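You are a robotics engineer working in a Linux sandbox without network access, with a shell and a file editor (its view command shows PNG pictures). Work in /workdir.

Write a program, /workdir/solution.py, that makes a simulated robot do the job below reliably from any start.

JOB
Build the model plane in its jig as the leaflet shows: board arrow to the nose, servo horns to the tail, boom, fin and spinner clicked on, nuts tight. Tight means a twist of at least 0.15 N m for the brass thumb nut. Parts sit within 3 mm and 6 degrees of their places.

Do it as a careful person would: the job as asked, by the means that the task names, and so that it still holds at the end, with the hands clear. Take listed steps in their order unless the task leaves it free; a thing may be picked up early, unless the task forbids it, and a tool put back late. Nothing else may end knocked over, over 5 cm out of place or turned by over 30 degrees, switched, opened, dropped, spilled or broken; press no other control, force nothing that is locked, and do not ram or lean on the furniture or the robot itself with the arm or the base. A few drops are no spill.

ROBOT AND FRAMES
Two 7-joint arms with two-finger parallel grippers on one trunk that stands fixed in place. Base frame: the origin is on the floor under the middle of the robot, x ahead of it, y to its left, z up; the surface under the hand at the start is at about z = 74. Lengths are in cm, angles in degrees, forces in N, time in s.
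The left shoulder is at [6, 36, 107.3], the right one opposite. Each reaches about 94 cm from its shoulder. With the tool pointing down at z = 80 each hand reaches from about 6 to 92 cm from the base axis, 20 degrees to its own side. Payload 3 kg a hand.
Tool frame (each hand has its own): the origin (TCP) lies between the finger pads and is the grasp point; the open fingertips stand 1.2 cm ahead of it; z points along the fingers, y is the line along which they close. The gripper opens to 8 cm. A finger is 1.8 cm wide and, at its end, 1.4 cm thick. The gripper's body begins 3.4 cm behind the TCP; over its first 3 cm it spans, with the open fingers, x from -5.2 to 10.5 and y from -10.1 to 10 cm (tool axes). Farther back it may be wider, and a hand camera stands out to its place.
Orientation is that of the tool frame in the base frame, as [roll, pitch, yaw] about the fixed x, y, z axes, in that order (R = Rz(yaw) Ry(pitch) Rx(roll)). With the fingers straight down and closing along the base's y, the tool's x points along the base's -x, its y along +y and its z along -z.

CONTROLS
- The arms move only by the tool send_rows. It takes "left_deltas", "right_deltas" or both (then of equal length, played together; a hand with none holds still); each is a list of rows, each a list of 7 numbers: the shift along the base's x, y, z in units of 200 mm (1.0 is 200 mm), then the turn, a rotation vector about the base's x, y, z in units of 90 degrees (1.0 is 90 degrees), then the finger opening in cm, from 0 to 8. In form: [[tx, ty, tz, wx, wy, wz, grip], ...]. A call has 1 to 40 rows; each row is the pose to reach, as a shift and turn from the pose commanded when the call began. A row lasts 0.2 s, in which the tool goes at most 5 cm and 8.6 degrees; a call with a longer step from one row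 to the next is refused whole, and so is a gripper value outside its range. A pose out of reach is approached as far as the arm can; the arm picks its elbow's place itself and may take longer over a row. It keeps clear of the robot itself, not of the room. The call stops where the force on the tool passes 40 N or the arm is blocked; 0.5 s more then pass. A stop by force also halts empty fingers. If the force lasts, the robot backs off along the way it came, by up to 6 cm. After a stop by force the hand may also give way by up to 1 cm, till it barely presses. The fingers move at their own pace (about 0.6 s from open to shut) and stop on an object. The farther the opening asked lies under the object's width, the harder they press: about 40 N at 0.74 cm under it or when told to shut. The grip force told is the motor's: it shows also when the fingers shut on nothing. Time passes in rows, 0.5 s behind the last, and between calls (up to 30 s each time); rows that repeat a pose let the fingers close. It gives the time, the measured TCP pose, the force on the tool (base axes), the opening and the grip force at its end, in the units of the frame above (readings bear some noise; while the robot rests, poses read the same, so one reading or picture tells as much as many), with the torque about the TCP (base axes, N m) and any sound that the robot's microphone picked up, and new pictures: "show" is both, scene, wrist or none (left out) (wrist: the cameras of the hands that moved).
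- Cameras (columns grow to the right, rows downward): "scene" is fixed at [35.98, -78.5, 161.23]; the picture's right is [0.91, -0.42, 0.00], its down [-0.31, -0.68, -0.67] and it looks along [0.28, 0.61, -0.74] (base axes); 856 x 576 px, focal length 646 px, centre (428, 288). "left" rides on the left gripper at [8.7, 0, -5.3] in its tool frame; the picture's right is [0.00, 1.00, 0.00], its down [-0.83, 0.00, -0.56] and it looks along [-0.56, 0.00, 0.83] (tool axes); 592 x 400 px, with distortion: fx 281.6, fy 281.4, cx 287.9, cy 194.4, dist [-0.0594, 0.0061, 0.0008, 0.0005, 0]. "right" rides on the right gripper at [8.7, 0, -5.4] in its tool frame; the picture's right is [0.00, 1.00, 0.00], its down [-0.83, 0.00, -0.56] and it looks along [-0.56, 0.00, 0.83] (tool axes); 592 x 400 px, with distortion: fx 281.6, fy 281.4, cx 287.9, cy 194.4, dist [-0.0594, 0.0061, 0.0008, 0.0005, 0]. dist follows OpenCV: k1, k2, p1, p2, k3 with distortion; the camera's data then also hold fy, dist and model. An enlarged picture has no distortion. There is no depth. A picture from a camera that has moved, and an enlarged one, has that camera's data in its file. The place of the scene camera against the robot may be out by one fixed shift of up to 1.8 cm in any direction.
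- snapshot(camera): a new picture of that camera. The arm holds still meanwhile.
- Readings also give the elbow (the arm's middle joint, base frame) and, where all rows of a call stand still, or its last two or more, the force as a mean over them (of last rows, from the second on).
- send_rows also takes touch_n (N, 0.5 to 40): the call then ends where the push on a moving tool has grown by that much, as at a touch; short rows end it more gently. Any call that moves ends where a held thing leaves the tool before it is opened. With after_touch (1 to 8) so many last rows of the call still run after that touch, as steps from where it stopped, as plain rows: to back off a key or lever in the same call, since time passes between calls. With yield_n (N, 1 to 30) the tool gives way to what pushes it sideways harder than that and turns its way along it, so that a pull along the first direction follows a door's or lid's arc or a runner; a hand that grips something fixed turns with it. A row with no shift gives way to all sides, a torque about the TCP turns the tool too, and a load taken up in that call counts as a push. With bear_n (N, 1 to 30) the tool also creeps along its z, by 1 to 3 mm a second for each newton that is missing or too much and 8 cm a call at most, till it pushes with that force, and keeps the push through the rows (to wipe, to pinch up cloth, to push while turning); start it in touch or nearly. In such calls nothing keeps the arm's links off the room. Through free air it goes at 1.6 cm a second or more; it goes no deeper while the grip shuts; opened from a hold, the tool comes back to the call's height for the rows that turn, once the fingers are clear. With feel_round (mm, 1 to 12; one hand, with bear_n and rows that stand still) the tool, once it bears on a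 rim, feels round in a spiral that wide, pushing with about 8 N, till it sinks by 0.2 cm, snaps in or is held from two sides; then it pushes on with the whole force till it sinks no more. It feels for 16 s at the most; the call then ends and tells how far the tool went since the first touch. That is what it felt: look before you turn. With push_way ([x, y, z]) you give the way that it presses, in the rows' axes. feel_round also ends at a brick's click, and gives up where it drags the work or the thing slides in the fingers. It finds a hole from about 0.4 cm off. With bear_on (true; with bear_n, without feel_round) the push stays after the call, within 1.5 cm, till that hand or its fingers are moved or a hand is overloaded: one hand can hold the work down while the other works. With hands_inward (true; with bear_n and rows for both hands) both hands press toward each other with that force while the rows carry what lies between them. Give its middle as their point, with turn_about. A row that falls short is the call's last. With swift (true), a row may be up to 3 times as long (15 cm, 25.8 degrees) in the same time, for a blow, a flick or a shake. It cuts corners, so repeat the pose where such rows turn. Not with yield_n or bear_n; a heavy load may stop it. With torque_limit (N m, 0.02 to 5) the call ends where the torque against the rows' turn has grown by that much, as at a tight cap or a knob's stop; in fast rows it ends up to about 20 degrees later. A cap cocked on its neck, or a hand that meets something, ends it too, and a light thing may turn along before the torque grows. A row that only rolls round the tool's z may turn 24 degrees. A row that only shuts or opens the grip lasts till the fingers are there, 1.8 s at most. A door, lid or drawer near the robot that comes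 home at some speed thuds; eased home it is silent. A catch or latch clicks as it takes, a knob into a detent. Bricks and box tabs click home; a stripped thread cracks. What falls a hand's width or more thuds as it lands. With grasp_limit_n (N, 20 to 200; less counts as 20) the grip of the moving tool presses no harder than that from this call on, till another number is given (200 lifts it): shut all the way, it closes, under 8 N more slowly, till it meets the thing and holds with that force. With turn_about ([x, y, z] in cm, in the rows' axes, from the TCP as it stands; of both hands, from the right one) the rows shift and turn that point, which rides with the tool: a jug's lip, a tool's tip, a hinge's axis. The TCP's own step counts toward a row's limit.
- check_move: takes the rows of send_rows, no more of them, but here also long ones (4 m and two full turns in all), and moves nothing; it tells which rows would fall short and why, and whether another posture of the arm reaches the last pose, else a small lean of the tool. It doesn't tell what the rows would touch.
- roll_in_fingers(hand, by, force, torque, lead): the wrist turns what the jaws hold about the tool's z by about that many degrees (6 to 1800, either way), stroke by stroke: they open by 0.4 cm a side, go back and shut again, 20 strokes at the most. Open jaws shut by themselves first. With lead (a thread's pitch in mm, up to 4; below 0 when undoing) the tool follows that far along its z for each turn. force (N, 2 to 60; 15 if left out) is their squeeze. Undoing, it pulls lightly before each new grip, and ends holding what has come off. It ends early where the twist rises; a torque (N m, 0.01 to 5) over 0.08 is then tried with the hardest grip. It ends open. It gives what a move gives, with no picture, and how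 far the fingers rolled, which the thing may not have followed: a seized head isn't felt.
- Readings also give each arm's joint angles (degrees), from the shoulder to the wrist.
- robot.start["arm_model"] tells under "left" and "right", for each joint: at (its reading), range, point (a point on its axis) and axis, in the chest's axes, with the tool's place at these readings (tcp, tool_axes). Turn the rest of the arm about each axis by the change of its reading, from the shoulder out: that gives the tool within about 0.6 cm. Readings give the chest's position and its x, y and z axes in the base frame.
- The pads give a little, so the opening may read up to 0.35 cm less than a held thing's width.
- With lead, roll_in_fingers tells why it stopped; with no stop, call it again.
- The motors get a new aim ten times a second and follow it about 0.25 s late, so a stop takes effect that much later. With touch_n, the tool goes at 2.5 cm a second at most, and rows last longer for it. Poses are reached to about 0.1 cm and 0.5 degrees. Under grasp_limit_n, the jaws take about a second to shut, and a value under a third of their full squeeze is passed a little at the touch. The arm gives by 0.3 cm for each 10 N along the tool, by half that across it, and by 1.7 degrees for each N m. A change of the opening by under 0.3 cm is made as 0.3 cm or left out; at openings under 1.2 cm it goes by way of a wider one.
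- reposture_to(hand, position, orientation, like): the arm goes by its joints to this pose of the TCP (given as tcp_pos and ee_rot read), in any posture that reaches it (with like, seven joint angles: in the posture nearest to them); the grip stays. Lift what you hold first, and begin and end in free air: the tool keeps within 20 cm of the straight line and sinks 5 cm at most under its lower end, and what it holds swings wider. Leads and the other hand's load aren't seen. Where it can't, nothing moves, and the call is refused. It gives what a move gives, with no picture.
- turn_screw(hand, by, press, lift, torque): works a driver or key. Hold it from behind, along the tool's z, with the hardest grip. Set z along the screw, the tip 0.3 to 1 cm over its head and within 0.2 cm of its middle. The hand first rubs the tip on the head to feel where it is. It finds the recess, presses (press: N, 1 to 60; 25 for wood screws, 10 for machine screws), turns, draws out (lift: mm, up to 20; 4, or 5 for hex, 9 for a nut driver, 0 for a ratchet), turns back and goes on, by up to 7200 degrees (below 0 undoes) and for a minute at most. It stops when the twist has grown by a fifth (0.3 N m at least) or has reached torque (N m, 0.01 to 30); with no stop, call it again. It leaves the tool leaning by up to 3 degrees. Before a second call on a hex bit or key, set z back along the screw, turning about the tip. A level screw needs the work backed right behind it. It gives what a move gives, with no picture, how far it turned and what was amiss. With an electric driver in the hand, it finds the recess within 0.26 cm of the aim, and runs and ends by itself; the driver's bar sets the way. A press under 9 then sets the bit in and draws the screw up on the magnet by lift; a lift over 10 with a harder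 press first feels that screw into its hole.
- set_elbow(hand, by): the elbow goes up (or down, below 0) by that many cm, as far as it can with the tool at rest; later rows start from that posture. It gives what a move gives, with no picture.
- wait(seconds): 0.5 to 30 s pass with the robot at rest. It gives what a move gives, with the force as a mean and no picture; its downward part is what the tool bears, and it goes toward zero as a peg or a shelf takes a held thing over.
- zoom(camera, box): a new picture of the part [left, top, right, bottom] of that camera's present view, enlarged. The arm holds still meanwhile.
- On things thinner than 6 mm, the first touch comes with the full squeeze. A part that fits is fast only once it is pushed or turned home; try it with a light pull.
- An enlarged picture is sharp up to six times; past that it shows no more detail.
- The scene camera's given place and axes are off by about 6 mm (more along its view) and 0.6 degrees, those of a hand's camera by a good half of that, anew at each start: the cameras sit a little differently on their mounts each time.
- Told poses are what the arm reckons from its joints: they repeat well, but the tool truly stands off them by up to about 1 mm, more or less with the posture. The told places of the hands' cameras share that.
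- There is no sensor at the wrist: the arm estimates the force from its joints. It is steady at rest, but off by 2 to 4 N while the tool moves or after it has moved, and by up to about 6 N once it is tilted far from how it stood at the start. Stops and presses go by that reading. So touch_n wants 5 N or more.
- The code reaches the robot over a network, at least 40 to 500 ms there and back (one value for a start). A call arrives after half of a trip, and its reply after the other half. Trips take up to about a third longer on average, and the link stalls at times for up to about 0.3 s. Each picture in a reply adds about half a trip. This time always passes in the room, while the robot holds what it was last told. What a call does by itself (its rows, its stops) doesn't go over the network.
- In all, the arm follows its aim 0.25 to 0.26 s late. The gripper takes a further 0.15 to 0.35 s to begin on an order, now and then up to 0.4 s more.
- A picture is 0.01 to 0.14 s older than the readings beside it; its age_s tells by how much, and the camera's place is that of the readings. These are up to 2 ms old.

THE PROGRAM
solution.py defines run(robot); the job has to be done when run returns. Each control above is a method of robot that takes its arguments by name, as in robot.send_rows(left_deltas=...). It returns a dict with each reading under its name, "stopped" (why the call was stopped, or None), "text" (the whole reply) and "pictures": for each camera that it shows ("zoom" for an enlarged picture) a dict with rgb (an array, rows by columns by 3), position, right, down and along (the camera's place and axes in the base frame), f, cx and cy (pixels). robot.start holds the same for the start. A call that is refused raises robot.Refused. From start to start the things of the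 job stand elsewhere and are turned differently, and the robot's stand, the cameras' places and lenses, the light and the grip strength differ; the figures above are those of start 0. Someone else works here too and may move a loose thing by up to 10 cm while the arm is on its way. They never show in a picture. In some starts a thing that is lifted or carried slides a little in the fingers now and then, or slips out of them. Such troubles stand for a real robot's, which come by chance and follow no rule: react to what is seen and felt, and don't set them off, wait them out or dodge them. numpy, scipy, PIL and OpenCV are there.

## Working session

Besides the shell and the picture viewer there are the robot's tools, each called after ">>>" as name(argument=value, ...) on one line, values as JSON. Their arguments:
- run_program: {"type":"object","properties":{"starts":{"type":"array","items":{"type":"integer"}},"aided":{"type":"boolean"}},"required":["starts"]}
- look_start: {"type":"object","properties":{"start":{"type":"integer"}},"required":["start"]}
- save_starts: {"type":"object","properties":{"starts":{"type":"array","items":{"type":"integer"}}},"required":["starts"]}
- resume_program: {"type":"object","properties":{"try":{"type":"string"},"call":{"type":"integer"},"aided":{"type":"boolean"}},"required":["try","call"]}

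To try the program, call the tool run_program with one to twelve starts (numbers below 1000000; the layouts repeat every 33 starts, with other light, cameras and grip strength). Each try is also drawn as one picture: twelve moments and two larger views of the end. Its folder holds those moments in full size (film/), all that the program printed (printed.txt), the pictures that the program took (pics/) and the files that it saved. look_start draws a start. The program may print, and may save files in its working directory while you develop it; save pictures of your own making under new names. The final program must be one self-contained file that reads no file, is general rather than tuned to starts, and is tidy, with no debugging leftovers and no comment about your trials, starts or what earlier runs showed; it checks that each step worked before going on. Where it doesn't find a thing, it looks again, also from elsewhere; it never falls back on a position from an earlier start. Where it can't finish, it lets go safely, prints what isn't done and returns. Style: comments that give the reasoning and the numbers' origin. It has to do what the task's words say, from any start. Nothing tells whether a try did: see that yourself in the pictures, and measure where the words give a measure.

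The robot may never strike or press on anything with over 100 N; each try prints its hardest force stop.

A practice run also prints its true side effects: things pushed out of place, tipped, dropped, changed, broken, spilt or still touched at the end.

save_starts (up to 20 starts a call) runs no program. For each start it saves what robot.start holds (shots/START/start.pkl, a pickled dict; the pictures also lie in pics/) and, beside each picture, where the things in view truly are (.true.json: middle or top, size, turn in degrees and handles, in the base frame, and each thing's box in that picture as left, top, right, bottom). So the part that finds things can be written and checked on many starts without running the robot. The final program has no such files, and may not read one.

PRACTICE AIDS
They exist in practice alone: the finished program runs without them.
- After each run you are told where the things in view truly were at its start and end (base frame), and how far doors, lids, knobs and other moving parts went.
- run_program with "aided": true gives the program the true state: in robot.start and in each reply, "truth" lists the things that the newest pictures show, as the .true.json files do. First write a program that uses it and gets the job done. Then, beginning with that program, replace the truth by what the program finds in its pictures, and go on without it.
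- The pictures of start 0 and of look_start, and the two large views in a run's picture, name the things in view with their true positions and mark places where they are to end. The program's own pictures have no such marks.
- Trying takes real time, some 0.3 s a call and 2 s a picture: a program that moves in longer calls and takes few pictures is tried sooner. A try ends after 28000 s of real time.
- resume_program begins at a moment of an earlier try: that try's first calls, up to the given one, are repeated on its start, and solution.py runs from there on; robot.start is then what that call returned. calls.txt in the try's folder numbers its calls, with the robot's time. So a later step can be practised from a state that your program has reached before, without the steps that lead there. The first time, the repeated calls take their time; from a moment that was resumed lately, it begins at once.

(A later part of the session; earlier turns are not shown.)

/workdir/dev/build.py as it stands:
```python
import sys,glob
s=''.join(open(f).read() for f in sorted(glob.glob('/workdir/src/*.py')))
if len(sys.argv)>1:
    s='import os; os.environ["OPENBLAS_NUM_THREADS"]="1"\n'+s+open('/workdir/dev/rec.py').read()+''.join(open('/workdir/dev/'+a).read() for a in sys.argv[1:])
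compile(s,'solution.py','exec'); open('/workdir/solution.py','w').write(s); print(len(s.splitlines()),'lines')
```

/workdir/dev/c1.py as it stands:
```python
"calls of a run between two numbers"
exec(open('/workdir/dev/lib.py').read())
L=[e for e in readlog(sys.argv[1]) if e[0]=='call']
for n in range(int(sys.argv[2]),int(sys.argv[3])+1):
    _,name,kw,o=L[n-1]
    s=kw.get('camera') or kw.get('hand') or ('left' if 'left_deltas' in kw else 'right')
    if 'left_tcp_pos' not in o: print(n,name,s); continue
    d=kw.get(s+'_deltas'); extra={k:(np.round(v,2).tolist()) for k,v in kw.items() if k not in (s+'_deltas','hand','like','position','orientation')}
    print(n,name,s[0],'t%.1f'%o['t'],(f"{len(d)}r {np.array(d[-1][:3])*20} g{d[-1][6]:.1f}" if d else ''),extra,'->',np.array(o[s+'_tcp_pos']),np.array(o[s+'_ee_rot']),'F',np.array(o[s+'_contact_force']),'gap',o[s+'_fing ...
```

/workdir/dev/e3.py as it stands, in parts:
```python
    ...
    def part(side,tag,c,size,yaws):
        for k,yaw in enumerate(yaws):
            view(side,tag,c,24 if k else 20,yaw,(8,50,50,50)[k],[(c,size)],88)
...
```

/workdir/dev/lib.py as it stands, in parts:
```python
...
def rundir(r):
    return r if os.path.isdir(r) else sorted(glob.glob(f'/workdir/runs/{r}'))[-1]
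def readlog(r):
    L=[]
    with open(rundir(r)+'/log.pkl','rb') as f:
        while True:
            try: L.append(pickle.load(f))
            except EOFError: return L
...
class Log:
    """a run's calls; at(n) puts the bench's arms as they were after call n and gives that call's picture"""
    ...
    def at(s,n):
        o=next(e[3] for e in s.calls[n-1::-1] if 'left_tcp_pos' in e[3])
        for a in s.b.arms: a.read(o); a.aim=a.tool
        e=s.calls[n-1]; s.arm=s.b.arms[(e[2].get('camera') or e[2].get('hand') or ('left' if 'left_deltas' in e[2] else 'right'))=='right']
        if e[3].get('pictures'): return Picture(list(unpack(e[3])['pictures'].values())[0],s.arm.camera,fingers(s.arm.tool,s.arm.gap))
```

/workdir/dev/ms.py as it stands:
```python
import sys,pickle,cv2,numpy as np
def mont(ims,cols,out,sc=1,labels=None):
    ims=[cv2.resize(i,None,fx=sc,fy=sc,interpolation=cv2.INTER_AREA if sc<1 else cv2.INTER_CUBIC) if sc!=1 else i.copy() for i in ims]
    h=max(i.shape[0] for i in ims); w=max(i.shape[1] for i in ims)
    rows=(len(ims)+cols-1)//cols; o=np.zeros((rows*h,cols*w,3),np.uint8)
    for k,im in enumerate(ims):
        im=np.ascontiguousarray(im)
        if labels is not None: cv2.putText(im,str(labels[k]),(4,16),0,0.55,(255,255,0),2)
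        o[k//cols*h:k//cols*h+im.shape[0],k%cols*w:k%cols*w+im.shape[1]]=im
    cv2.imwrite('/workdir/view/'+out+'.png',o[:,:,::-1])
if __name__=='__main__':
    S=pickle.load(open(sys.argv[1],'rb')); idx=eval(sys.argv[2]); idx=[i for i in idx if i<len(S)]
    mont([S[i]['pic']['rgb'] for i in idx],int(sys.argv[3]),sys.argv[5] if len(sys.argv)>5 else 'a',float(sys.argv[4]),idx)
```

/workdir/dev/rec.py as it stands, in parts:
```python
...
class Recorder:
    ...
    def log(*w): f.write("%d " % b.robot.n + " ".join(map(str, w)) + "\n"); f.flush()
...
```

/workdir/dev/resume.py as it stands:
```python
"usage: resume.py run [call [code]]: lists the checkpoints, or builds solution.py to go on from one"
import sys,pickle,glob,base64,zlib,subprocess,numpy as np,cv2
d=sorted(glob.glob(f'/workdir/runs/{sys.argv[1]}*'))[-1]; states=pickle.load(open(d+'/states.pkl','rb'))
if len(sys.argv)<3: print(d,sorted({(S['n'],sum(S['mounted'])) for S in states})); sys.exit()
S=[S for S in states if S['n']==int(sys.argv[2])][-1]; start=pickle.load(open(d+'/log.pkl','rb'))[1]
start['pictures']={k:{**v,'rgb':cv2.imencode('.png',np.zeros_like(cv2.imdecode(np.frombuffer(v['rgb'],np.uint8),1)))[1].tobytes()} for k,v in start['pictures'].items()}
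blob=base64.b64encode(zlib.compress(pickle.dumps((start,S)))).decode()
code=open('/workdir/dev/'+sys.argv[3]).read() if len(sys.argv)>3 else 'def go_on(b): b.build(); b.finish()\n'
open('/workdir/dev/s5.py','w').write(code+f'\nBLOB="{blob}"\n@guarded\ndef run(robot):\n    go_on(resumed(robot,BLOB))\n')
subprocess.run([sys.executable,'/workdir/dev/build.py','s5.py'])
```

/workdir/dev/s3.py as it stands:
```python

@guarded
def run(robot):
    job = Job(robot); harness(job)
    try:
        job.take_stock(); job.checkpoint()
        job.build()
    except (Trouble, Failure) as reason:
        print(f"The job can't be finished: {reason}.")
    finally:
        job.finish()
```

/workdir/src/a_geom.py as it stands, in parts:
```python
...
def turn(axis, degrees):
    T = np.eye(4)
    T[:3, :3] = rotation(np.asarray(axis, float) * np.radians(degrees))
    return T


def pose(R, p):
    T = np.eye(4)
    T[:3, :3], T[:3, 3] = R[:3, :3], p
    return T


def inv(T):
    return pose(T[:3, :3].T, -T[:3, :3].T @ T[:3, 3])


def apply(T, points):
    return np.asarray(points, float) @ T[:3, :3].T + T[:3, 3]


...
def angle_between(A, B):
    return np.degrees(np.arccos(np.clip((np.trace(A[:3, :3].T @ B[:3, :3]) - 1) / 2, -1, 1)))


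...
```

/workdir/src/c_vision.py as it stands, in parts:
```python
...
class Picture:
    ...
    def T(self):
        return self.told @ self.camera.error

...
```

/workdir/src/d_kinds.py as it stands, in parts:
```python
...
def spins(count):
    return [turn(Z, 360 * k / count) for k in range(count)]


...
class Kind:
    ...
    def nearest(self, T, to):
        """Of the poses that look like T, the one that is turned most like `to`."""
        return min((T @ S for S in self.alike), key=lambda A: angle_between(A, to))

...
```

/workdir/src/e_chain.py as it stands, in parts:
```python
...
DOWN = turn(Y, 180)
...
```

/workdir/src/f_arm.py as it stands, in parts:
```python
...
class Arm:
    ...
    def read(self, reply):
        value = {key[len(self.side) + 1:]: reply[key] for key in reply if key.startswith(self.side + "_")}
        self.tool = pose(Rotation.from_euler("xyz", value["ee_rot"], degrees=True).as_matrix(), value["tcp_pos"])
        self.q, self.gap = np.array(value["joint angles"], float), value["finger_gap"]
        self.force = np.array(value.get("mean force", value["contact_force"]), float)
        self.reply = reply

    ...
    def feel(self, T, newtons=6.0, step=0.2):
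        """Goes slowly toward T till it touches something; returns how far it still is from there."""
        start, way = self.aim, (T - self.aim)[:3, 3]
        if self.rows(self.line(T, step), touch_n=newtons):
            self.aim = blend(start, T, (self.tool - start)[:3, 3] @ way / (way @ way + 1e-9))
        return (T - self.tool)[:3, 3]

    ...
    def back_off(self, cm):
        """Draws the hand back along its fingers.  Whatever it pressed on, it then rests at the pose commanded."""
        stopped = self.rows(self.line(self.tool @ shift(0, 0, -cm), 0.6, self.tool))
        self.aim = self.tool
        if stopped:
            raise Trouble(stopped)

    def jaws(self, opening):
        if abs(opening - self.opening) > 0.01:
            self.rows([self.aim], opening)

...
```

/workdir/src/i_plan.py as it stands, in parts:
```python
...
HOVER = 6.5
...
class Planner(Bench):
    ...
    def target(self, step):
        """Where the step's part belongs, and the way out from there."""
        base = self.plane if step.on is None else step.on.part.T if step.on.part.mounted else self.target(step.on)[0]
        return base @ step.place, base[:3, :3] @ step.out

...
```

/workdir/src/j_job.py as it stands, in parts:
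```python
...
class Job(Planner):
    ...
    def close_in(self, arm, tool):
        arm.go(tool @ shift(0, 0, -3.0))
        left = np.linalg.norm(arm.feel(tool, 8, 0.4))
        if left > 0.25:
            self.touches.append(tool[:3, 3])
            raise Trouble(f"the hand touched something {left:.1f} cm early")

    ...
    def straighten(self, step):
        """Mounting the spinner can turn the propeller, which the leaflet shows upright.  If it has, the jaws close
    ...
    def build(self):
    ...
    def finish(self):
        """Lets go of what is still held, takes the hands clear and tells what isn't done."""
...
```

>>> resume_program(try="runs/039_start140", call=763)

```text
start 140: the program ran to its end; ended at 1773 s after 25 calls; force stops 0; side effects: none; picture: runs/041_start140/film.png
truly, at the start (base frame, cm): yellow battery middle [77.0, 32.6, 75.1], turned 142.0 degrees; purple receiver middle [39.6, 13.1, 74.9], turned -54.0 degrees; tail servo middle [49.3, 48.8, 75.8], turned -153.0 degrees; tail servo middle [39.5, 20.1, 75.8], turned -18.0 degrees; blue spacer middle [54.5, 26.1, 74.6], turned 38.0 degrees; blue spacer middle [51.3, 55.9, 74.6], turned -96.0 degrees; blue spacer middle [37.1, 34.4, 74.6], turned 109.0 degrees; blue spacer middle [68.9, 30.3, 74.6], turned 50.0 degrees; controller board middle [50.2, -31.8, 74.5], turned -111.0 degrees; cardboard tailplane middle [64.1, 44.7, 74.6], turned -45.0 degrees; green-tipped wing middle [46.9, -11.7, 75.5], turned -116.0 degrees; red-tipped wing middle [63.2, -43.6, 75.5], turned -168.0 degrees; wing bridge middle [80.3, 2.1, 74.4], turned 18.0 degrees; red motor middle [69.3, -6.1, 76.7], turned -117.0 degrees; small propeller middle [82.2, 47.8, 74.5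], turned 165.0 degrees; tail boom middle [70.7, 13.9, 75.0], turned -63.0 degrees
truly, at the end (base frame, cm): yellow battery middle [62.0, -7.7, 82.0], turned 90.0 degrees; purple receiver middle [62.0, 11.9, 81.8], turned -90.0 degrees; tail servo middle [63.7, 7.6, 82.7], turned -90.0 degrees; tail servo middle [60.3, 7.6, 82.7], turned -90.0 degrees; blue spacer middle [60.2, 3.3, 81.5], turned -100.0 degrees; blue spacer middle [63.8, -0.3, 81.5], turned 136.0 degrees; blue spacer middle [63.8, 3.3, 81.5], turned -35.0 degrees; controller board middle [62.0, 1.5, 82.7], turned -90.0 degrees; cardboard tailplane middle [62.1, 30.3, 83.4], turned -90.0 degrees; green-tipped wing middle [50.3, 0.5, 82.9], turned -91.0 degrees; red-tipped wing middle [73.8, 0.4, 82.9], turned -90.0 degrees; wing bridge middle [62.0, -2.5, 84.8], turned 90.0 degrees; red motor middle [62.1, -14.3, 82.8], turned -89.0 degrees; small propeller middle [62.1, -15.4, 82.7], turned 10.0 degrees; tail boom middle [62.0, 23.6, 83.3], turned -90.0 degrees; cardboard fin middle [62.0, 30.7, 88.0], turned -89.0 degrees
The plane is built.
788 calls, sim 1773 s, real 42 s
```

```bash
cd /workdir && cat runs/041_start140/log.txt; python dev/c1.py 041_start140 765 790 2>/dev/null | cut -c1-190; cat > dev/n2.py <<'E'
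def go_on(b):
    b.build()
    step=b.steps[-2]; part=step.part
    for angle in (14,-22):
        arm=[a for a in b.arms if not a.is_parked][0]
        seat=step.kind.nearest(b.target(step)[0],part.T); hub=apply(seat,part.shape.middle)
        tool=min((pose(b.plane@S@DOWN,hub+5.8*Z) for S in spins(2)),key=lambda T:angle_between(T,arm.tool))
        b.close_in(arm,tool); arm.jaws(2.0)
        b.log('turning',angle,arm.feel(seat@turn(Z,angle)@inv(seat)@tool),arm.force,arm.reply['stopped'])
        arm.jaws(5); arm.back_off(HOVER); part.T=seat@turn(Z,angle)
        b.straighten(step)
    b.finish()
E
python dev/resume.py 039_start135 614 n2.py
```

```text
769   propeller turned by -53.1 0.67/634 right [ 0. -1. -0.]
778   propeller turned by -9.6 0.81/371 right [ 0. -1. -0.]
787   propeller turned by -0.3 0.81/255 right [ 0. -1. -0.]
765 send_rows r t1721.2 5r [ 0.04 -0.76  6.8 ] g2.9 {} -> [ 61.84 -19.6   93.29] [-180.   -19.9   91.1] F [0.  2.1 1.3] gap 2.9  
766 reposture_to r t1725.8  {} -> [ 62.07 -15.38  95.08] [179.9   0.2 -89.9] F [-0.8  2.  -0.2] gap 2.9  
767 send_rows r t1727.2 1r [0. 0. 0.] g5.0 {} -> [ 62.07 -15.38  95.08] [179.9   0.2 -90. ] F [-0.7  2.1 -0.2] gap 5.02  
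768 zoom right
769 snapshot right
770 reposture_to r t1731.7  {} -> [ 69.47 -15.4   92.07] [154.9   0.  -90. ] F [0.9 1.4 1.1] gap 5.02  
771 send_rows r t1733.2 3r [-1.48  0.   -3.17] g5.0 {} -> [ 67.99 -15.37  88.99] [154.9   0.  -90. ] F [0.5 1.2 1.2] gap 5.02  
772 send_rows r t1735.7 8r [-1.27  0.   -2.72] g5.0 {'touch_n': 8} -> [ 66.73 -15.37  86.2 ] [154.9   0.  -90. ] F [-0.2  2.1  2.1] gap 5.02  
773 send_rows r t1737.1 1r [0. 0. 0.] g3.2 {} -> [ 66.73 -15.37  86.21] [154.9   0.  -90. ] F [-0.2  2.   2. ] gap 3.2  
774 send_rows r t1744.0 30r [-4.64  0.    2.32] g3.2 {'touch_n': 6.0} -> [ 62.11 -15.37  88.58] [-179.8    0.1  -90. ] F [0.  1.6 1.4] gap 3.2  
775 send_rows r t1745.5 1r [0. 0. 0.] g5.0 {} -> [ 62.09 -15.38  88.57] [-179.8    0.1  -90. ] F [-0.2  1.6  1.8] gap 5.02  
776 send_rows r t1748.6 11r [-0.02 -0.01  6.56] g5.0 {} -> [ 62.02 -15.41  95.11] [-179.8    0.1  -90. ] F [1.3 0.9 0.6] gap 5.02  
777 zoom right
778 snapshot right
779 reposture_to r t1752.1  {} -> [ 64.19 -15.35  94.9 ] [170.6   0.  -90. ] F [-1.2  1.8  1.1] gap 5.02  
780 send_rows r t1753.5 3r [-0.59  0.   -3.45] g5.0 {} -> [ 63.52 -15.38  91.43] [170.6   0.  -90. ] F [-1.   1.9  1.2] gap 5.02  
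781 send_rows r t1756.0 8r [-0.5   0.   -2.96] g5.0 {'touch_n': 8} -> [ 63.02 -15.32  88.45] [170.6   0.  -90. ] F [-0.3  1.8  1.1] gap 5.02  
782 send_rows r t1757.4 1r [0. 0. 0.] g1.8 {} -> [ 63.02 -15.32  88.46] [170.6   0.  -90. ] F [-0.3  1.8  1. ] gap 1.82  
783 send_rows r t1763.4 25r [-0.97  0.    0.08] g1.8 {'touch_n': 6.0} -> [ 62.07 -15.36  88.52] [180.    0.1 -90. ] F [-0.8  1.   1.3] gap 1.82  
784 send_rows r t1764.8 1r [0. 0. 0.] g5.0 {} -> [ 62.07 -15.36  88.52] [-179.9    0.1  -90. ] F [-0.7  1.   1.7] gap 5.02  
785 send_rows r t1767.8 11r [-0.03  0.01  6.51] g5.0 {} -> [ 62.07 -15.37  95.04] [-179.9    0.1  -90. ] F [0.3 1.6 0.4] gap 5.02  
786 zoom right
787 snapshot right
788 reposture_to r t1772.8  {} -> [ 30.01 -50.   112.02] [180.    0.4 179.7] F [0.3 1.6 1.1] gap 5.02  
2740 lines
```

>>> resume_program(try="runs/039_start135", call=614)

```text
start 135: the program ran to its end; ended at 1445 s after 74 calls; force stops 0; side effects: none; picture: runs/042_start135/film.png
truly, at the start (base frame, cm): yellow battery middle [59.0, 50.6, 75.1], turned -63.0 degrees; purple receiver middle [45.3, 21.2, 74.9], turned -129.0 degrees; tail servo middle [68.1, 48.9, 75.8], turned -128.0 degrees; tail servo middle [38.8, 20.4, 75.8], turned 142.0 degrees; blue spacer middle [79.1, 35.6, 74.6], turned 164.0 degrees; blue spacer middle [75.2, 24.7, 74.6], turned 65.0 degrees; blue spacer middle [75.5, 3.5, 74.6], turned -87.0 degrees; blue spacer middle [61.5, -19.6, 74.6], turned 111.0 degrees; controller board middle [65.0, -28.5, 74.5], turned -25.0 degrees; cardboard tailplane middle [60.1, 36.8, 74.6], turned 143.0 degrees; green-tipped wing middle [49.1, -29.0, 75.5], turned -100.0 degrees; red-tipped wing middle [80.8, -22.1,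 75.5], turned 32.0 degrees; wing bridge middle [79.2, 19.8, 74.4], turned -1.0 degrees; red motor middle [49.5, 3.6, 76.7], turned -12.0 degrees; small propeller middle [81.2, 47.3, 74.5], turned -60.0 degrees; tail boom middle [92.4, 26.0, 75.0], turned -65.0 degrees
truly, at the end (base frame, cm): yellow battery middle [67.0, -12.7, 82.0], turned 90.0 degrees; purple receiver middle [67.1, 6.9, 81.8], turned -90.0 degrees; tail servo middle [65.4, 2.6, 82.7], turned -90.0 degrees; tail servo middle [68.8, 2.6, 82.7], turned -90.0 degrees; blue spacer middle [65.3, -5.3, 81.5], turned 124.0 degrees; blue spacer middle [68.9, -5.3, 81.5], turned 19.0 degrees; controller board middle [67.1, -3.5, 82.7], turned -90.0 degrees; cardboard tailplane middle [67.0, 25.4, 83.4], turned -90.0 degrees; green-tipped wing middle [55.3, -4.5, 82.9], turned -91.0 degrees; red-tipped wing middle [78.9, -4.5, 82.9], turned -90.0 degrees; wing bridge middle [67.1, -7.5, 84.8], turned -90.0 degrees; red motor middle [67.1, -19.2, 82.8], turned 90.0 degrees; small propeller middle [67.1, -20.4, 82.7], turned -6.0 degrees; tail boom middle [67.0, 18.6, 83.3], turned -90.0 degrees; cardboard fin middle [67.0, 25.7, 88.0], turned -90.0 degrees; brass thumb nut middle [72.5, -7.5, 85.8], turned 130.0 degrees
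The plane is built.
688 calls, sim 1445 s, real 110 s
```

```bash
cd /workdir && cat runs/042_start135/log.txt | cut -c1-200; cat > /tmp/t.py <<'E'
exec(open('/workdir/dev/lib.py').read())
L=Log('042_start135'); ns=[int(l.split()[0]) for l in open(L.d+'/log.txt') if 'turned by' in l]
mont([L.at(n-1).rgb for n in ns][:6],3,'a',1)
E
python /tmp/t.py
```

```text
615 spinner mount r c0.5 w2.2+1.2/0.7 +27>+20 h[-0.76  0.    1.11]
622   sight 0.84/325 [ 0.01 -0.11  0.02] [-0.58  0.25  0.14]
625   sight 0.93/354 [ 0.04  0.05 -0.01] [-0.97  1.16  0.05]
626   shut gap 2.04 of 2.20 32.6
633   hold 0.00 0.00/0 [0. 0. 0.] [0. 0. 0.] [0. 0. 0.] [0. 0. 0.]
636   hold 0.67 0.83/230 [-0.11  0.03 -0.04] [-0.29 -0.63  0.4 ] [-0.22  0.02 -0.02] [-0.45  1.85  0.22]
638   base 0.92/137 [ 0.03  0.04 -0.08] [-0.45  0.04 -0.25] [0.09 0.09 0.35]
640   in left 0.12 of 1.13 [-1.6 -3.7  0.2]  False
641   press 14 [ 67.05 -22.02  83.61] [ -3.04 -11.13   0.14] 
642   press 22 [ 67.09 -21.91  83.61] [ -4.35 -18.85   0.97] heard: snap
646   base 0.83/215 [ 0.08  0.06 -0.01] [-0.8   0.31 -0.19] [0.08 0.11 0.35]
646   seat 0.80/132 [-0.02 -0.    0.01] [-0.    1.71 -2.26]
651   propeller turned by 0.3 0.77/259 right [-0. -1.  0.]
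655 turning 14 [-0.02  0.04 -0.01] [-0.5  0.   0. ] None
660   propeller turned by 10.1 0.72/374 right [ 0. -1.  0.]
669   propeller turned by 1.2 0.74/275 right [ 0. -1. -0.]
673 turning -22 [ 0.09 -0.08 -0.02] [-1.5 -1.8  0.4] None
678   propeller turned by -12.7 0.76/413 right [-0. -1. -0.]
687   propeller turned by -0.8 0.75/278 right [ 0. -1.  0.]
```

View /workdir/view/a.png

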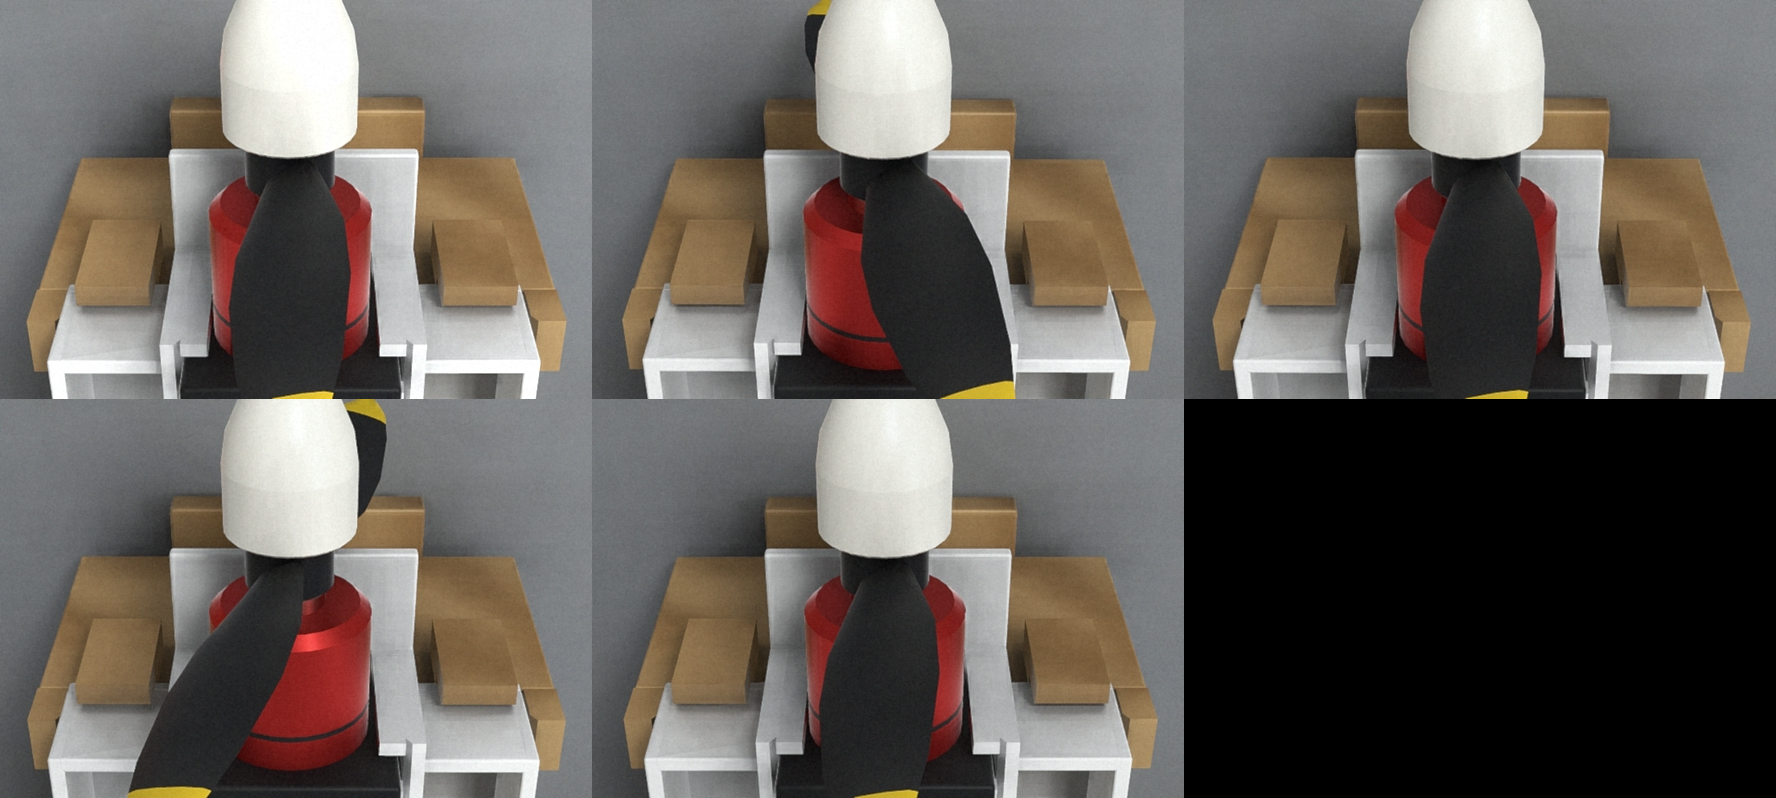

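```bash
cd /workdir && cat > dev/n3.py <<'E'
"card grips: gaps from shut to release"
exec(open('/workdir/dev/lib.py').read())
for r in sys.argv[1:]:
    d=rundir(r); C=[e for e in readlog(r) if e[0]=='call']; T=open(d+'/log.txt').read().split('\n'); out=[]
    for i,l in enumerate(T):
        w=l.split()
        if len(w)>3 and any(k in l for k in(' fin ','wing ','tailplane ')) and any(k in l for k in(' mount ',' move ',' drag ')) and ' w4.' in l:
            s='left' if ' l c' in l else 'right'
            sh=next((int(t.split()[0]) for t in T[i+1:i+4] if '  shut' in t),None)
            if sh is None: continue
            g=[];n=sh
            while n<len(C):
                o=C[n-1][3]
                if 'left_tcp_pos' in o:
                    if o[s+'_grasp_force']<1 and n>sh: break
                    v=(round(o[s+'_finger_gap'],2),round(o[s+'_grasp_force']))
                    if not g or abs(g[-1][0]-v[0])>0.025: g.append(v)
                n+=1
            out.append(f"{w[1][:3]} {[x for x in w if x in('mount','move','drag')][0]} {g}")
    print(r[4:],' | '.join(out))
E
python dev/n3.py $(cd runs; ls -d 039_*)
```

```text
start132 fin mount [(4.32, 7), (4.36, 8)]
start133 fin move [(4.33, 10)] | fin mount [(4.33, 9), (4.37, 11)]
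start134 fin move [(4.32, 12)] | fin mount [(4.32, 10), (4.37, 11)]
start135 fin move [(4.28, 13)]
start136 fin move [(4.33, 11)] | fin mount [(4.3, 11), (4.33, 11), (4.37, 13)]
start137 fin move [(4.29, 11)]
start139 fin move [(4.31, 13)] | fin mount [(4.31, 12), (4.34, 13), (4.37, 14)]
start140 fin move [(4.29, 14)] | fin mount [(4.29, 13), (4.32, 15), (4.36, 17)]
start148 fin move [(4.28, 16)] | fin mount [(4.27, 15), (4.3, 17), (4.34, 18)]
start151 fin move [(4.28, 15)]
start153 fin move [(4.32, 10)]
start154 red drag [(2.11, 21), (2.08, 20)] | fin move [(4.29, 21)] | fin move [(4.27, 16)]
```

```bash
cd /workdir && for r in 137 151; do echo "== $r"; grep -B4 -A2 TROUBLE runs/039_start$r/log.txt | sed -E 's/ +/ /g' | cut -c1-170; done; for r in runs/039_*; do echo "$r $(tail -1 $r/printed.txt)"; done
```

```text
== 137
356 spinner merit 0.04 0.64/0.34 0.58/0.32 0.55/0.38 0.64/0.27 0.64/0.27 0.64/0.24 0.64/0.24 0.64/0.28 0.64/0.32 0.64/0.29 0.64/0.33 0.64/0.26 0.64/0.28 0.64/0.29 0.64/0.
356 boom move l c6.0 w2.9+0.6/0.7 -10>+66 h[-13.6 0.97 3.31]
361 sight 0.84/677 [ 0.01 -0.02 -0.09] [-0.07 -0.12 0.18]
365 sight 0.79/284 [ 0.2 0.2 -0.15] [ 0.08 -0.17 -0.01]
365 TROUBLE it has moved a little
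366 boom move l c6.0 w2.9+0.6/0.7 -10>+66 h[-13.6 0.97 3.31]
369 sight 0.84/669 [-0.2 -0.19 -0.06] [-0.05 -0.06 -0.07]
373 sight 0.82/287 [ 0.25 0.21 -0.16] [ 0.11 -0.05 -0.01]
373 TROUBLE it has moved a little
374 boom move l c1.0 w1.4+1.2/0.7 -0>-0 h[-9. 0.4 0.7]
378 sight 0.93/553 [-0.26 -0.16 -0.04] [-0.01 0.03 -0.03]
--
534 base 0.75/577 [0.01 0.02 0.04] [-0.08 0.21 -0.24] [0.04 0.09 0.12]
534 seat 0.76/959 [ 0.05 -0.01 0.03] [ 0.08 -0.45 -0.24]
534 green-tipped wing mount r c0.8 w1.8+1.2/0.7 -0>-0 h[0. 0. 3.2]
540 sight 0.13/1032 [ 0.46 0.23 -0.03] [-0.03 -0.03 -0.49]
540 TROUBLE it isn't where it was
545 green-tipped wing merit 0.59 0.88/0.80 [ 46.94 -17.07 73.95 0.02 -0.01 -114.62]
545 green-tipped wing mount l c0.8 w1.8+1.2/0.7 -0>+0 h[-0. 0. 3.2]
== 151
118 seat 0.92/698 [ 0. 0.07 -0.03] [ 0.63 -0.26 0. ]
118 spacer mount r c1.4 w1.2+1.2/0.2 -0>-0 h[-0.3 0. 1.55]
123 sight 0.78/342 [0.21 0.14 0.03] [-0.02 0.03 9.37]
126 sight 0.03/338 [ 0.11 0.07 -0. ] [0. 0. 4.58]
126 TROUBLE it isn't where it was
133 spacer merit 0.38 0.88/0.60 0.88/0.55 0.87/0.52 0.95/0.68 [46.9 17.07 74.04 0.01 -0. 0.69]
133 spacer mount l c1.4 w1.2+1.2/0.2 +0>+0 h[0.3 0. 1.55]
--
176 spacer mount r c0.5 w1.2+1.2/0.7 -10>-10 h[-0.15 0. 1.53]
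180 sight 0.78/331 [0.11 0.12 0.04] [-0.03 0.03 1.18]
183 sight 0.87/342 [-0.03 0.02 0.04] [-0.03 0.01 3.07]
184 shut gap 1.09 of 1.20 44.9
188 TROUBLE it has slipped out of the fingers
193 spacer merit 0.42 0.95/0.61 0.95/0.60 0.89/0.50 0.91/0.57 [ 82.83 4.42 74.66 180. 89.99 59.73]
193 spacer drag l c2.4 w1.6+1.2/1.2 +30>+30 h[-1.08 -0.02 0.69] by [-7.79 4.5 ]
197 sight 0.70/212 [-0.1 -0.19 0.01] [-0.01 0. -0.17]
200 sight 0.64/331 [0.01 0.04 0. ] [ 0. -0. -0.07]
201 shut gap 0.00 of 1.64 34.9
201 TROUBLE the jaws shut to 0.0 cm, not 1.2 cm
203 spacer drag l c2.4 w1.6+1.2/1.2 +30>+30 h[-1.08 -0.02 0.69] by [-6.36 6.36]
205 sight 0.06/209 [-0.14 0.17 -0. ] [ -0. 0. -11.94]
205 TROUBLE it isn't where it was
210 spacer merit 0.43 0.94/0.63 0.94/0.61 0.87/0.52 0.89/0.56 [83.11 3.73 74.62 -0. 89.99 21.83]
210 spacer drag l c2.0 w1.5+1.2/1.2 -20>-20 h[-1.02 0.03 0.55] by [-7.79 4.5 ]
--
328 bridge move r c2.7 w2.6+1.2/0.7 -10>-10 h[0. 4.5 1.51]
334 sight 0.98/429 [ 0.11 0.1 -0.02] [-0.01 0. -0.33]
338 sight 0.97/470 [ 0.13 0.08 -0.01] [-0.01 -0.01 0.02]
339 shut gap 2.46 of 2.60 45.1
341 TROUBLE it has slipped out of the fingers
346 bridge merit 0.73 0.96/0.65 [ 76.14 -7.99 74.09 -0. -0.01 104.54]
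346 bridge move r c2.7 w2.6+1.2/0.7 -10>-10 h[0. 4.5 1.51]
--
365 boom move l c2.0 w1.4+1.2/0.7 +30>+30 h[-3.57 0.68 0.7 ]
370 sight 0.93/475 [0.04 0.05 0.01] [-0.02 -0.06 -0.14]
374 sight 0.86/527 [-0.01 -0.03 -0.07] [-0.06 -0.03 0.04]
375 shut gap 1.32 of 1.40 45.3
377 TROUBLE it has slipped out of the fingers
383 boom merit 0.52 0.96/0.68 0.93/0.47 0.92/0.41 0.87/0.49 0.88/0.44 0.86/0.47 [ 40.99 -9.22 75.05 89.91 0.03 -169.21]
383 boom move l c1.8 w1.4+1.2/0.7 +20>+20 h[-3.32 0.72 0.7 ]
--
546 green-tipped wing mount r c0.8 w1.8+1.2/0.7 -0>+0 h[0. 0. 3.2]
551 sight 0.73/1010 [ 0.06 0.08 -0.09] [-0.04 -0.05 -0.09]
555 sight 0.65/1009 [ 0.04 -0.02 -0.08] [0.2 0.32 0.06]
556 shut gap 1.76 of 1.80 17.8
558 TROUBLE it has slipped out of the fingers
563 green-tipped wing merit 0.52 0.83/0.75 [ 41.27 -54.64 74.03 0.04 -0.01 150.21]
563 green-tipped wing mount r c0.8 w1.8+1.2/0.7 +0>+0 h[0. 0. 3.2]
--
694 propeller mount r c2.4 w1.5+1.2/0.7 +40>-50 h[-0.22 0. 1.73]
699 sight 0.87/492 [ 0.15 0.14 -0.02] [-0. 0. 0.03]
703 sight 0.81/540 [-0.02 -0.01 -0.06] [0.01 0.03 0.01]
704 shut gap 1.37 of 1.50 44.7
708 TROUBLE it has slipped out of the fingers
714 propeller merit 0.33 0.71/0.63 [44.89 0.56 73.91 -0. 0.02 72.15]
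714 propeller mount r c2.4 w1.5+1.2/0.7 +40>-50 h[-0.22 0. 1.73]
runs/039_start132 722 calls, sim 1394 s, real 1792 s
runs/039_start133 646 calls, sim 1372 s, real 1646 s
runs/039_start134 668 calls, sim 1232 s, real 1549 s
runs/039_start135 648 calls, sim 1376 s, real 1722 s
runs/039_start136 675 calls, sim 1335 s, real 1654 s
runs/039_start137 758 calls, sim 1894 s, real 2571 s
runs/039_start139 664 calls, sim 1259 s, real 1580 s
runs/039_start140 765 calls, sim 1716 s, real 2105 s
runs/039_start148 636 calls, sim 1453 s, real 1722 s
runs/039_start151 772 calls, sim 1720 s, real 2045 s
runs/039_start153 659 calls, sim 1261 s, real 1590 s
runs/039_start154 702 calls, sim 1642 s, real 1956 s
```

```bash
cd /workdir && python dev/build.py s3.py
```

```text
2734 lines
```

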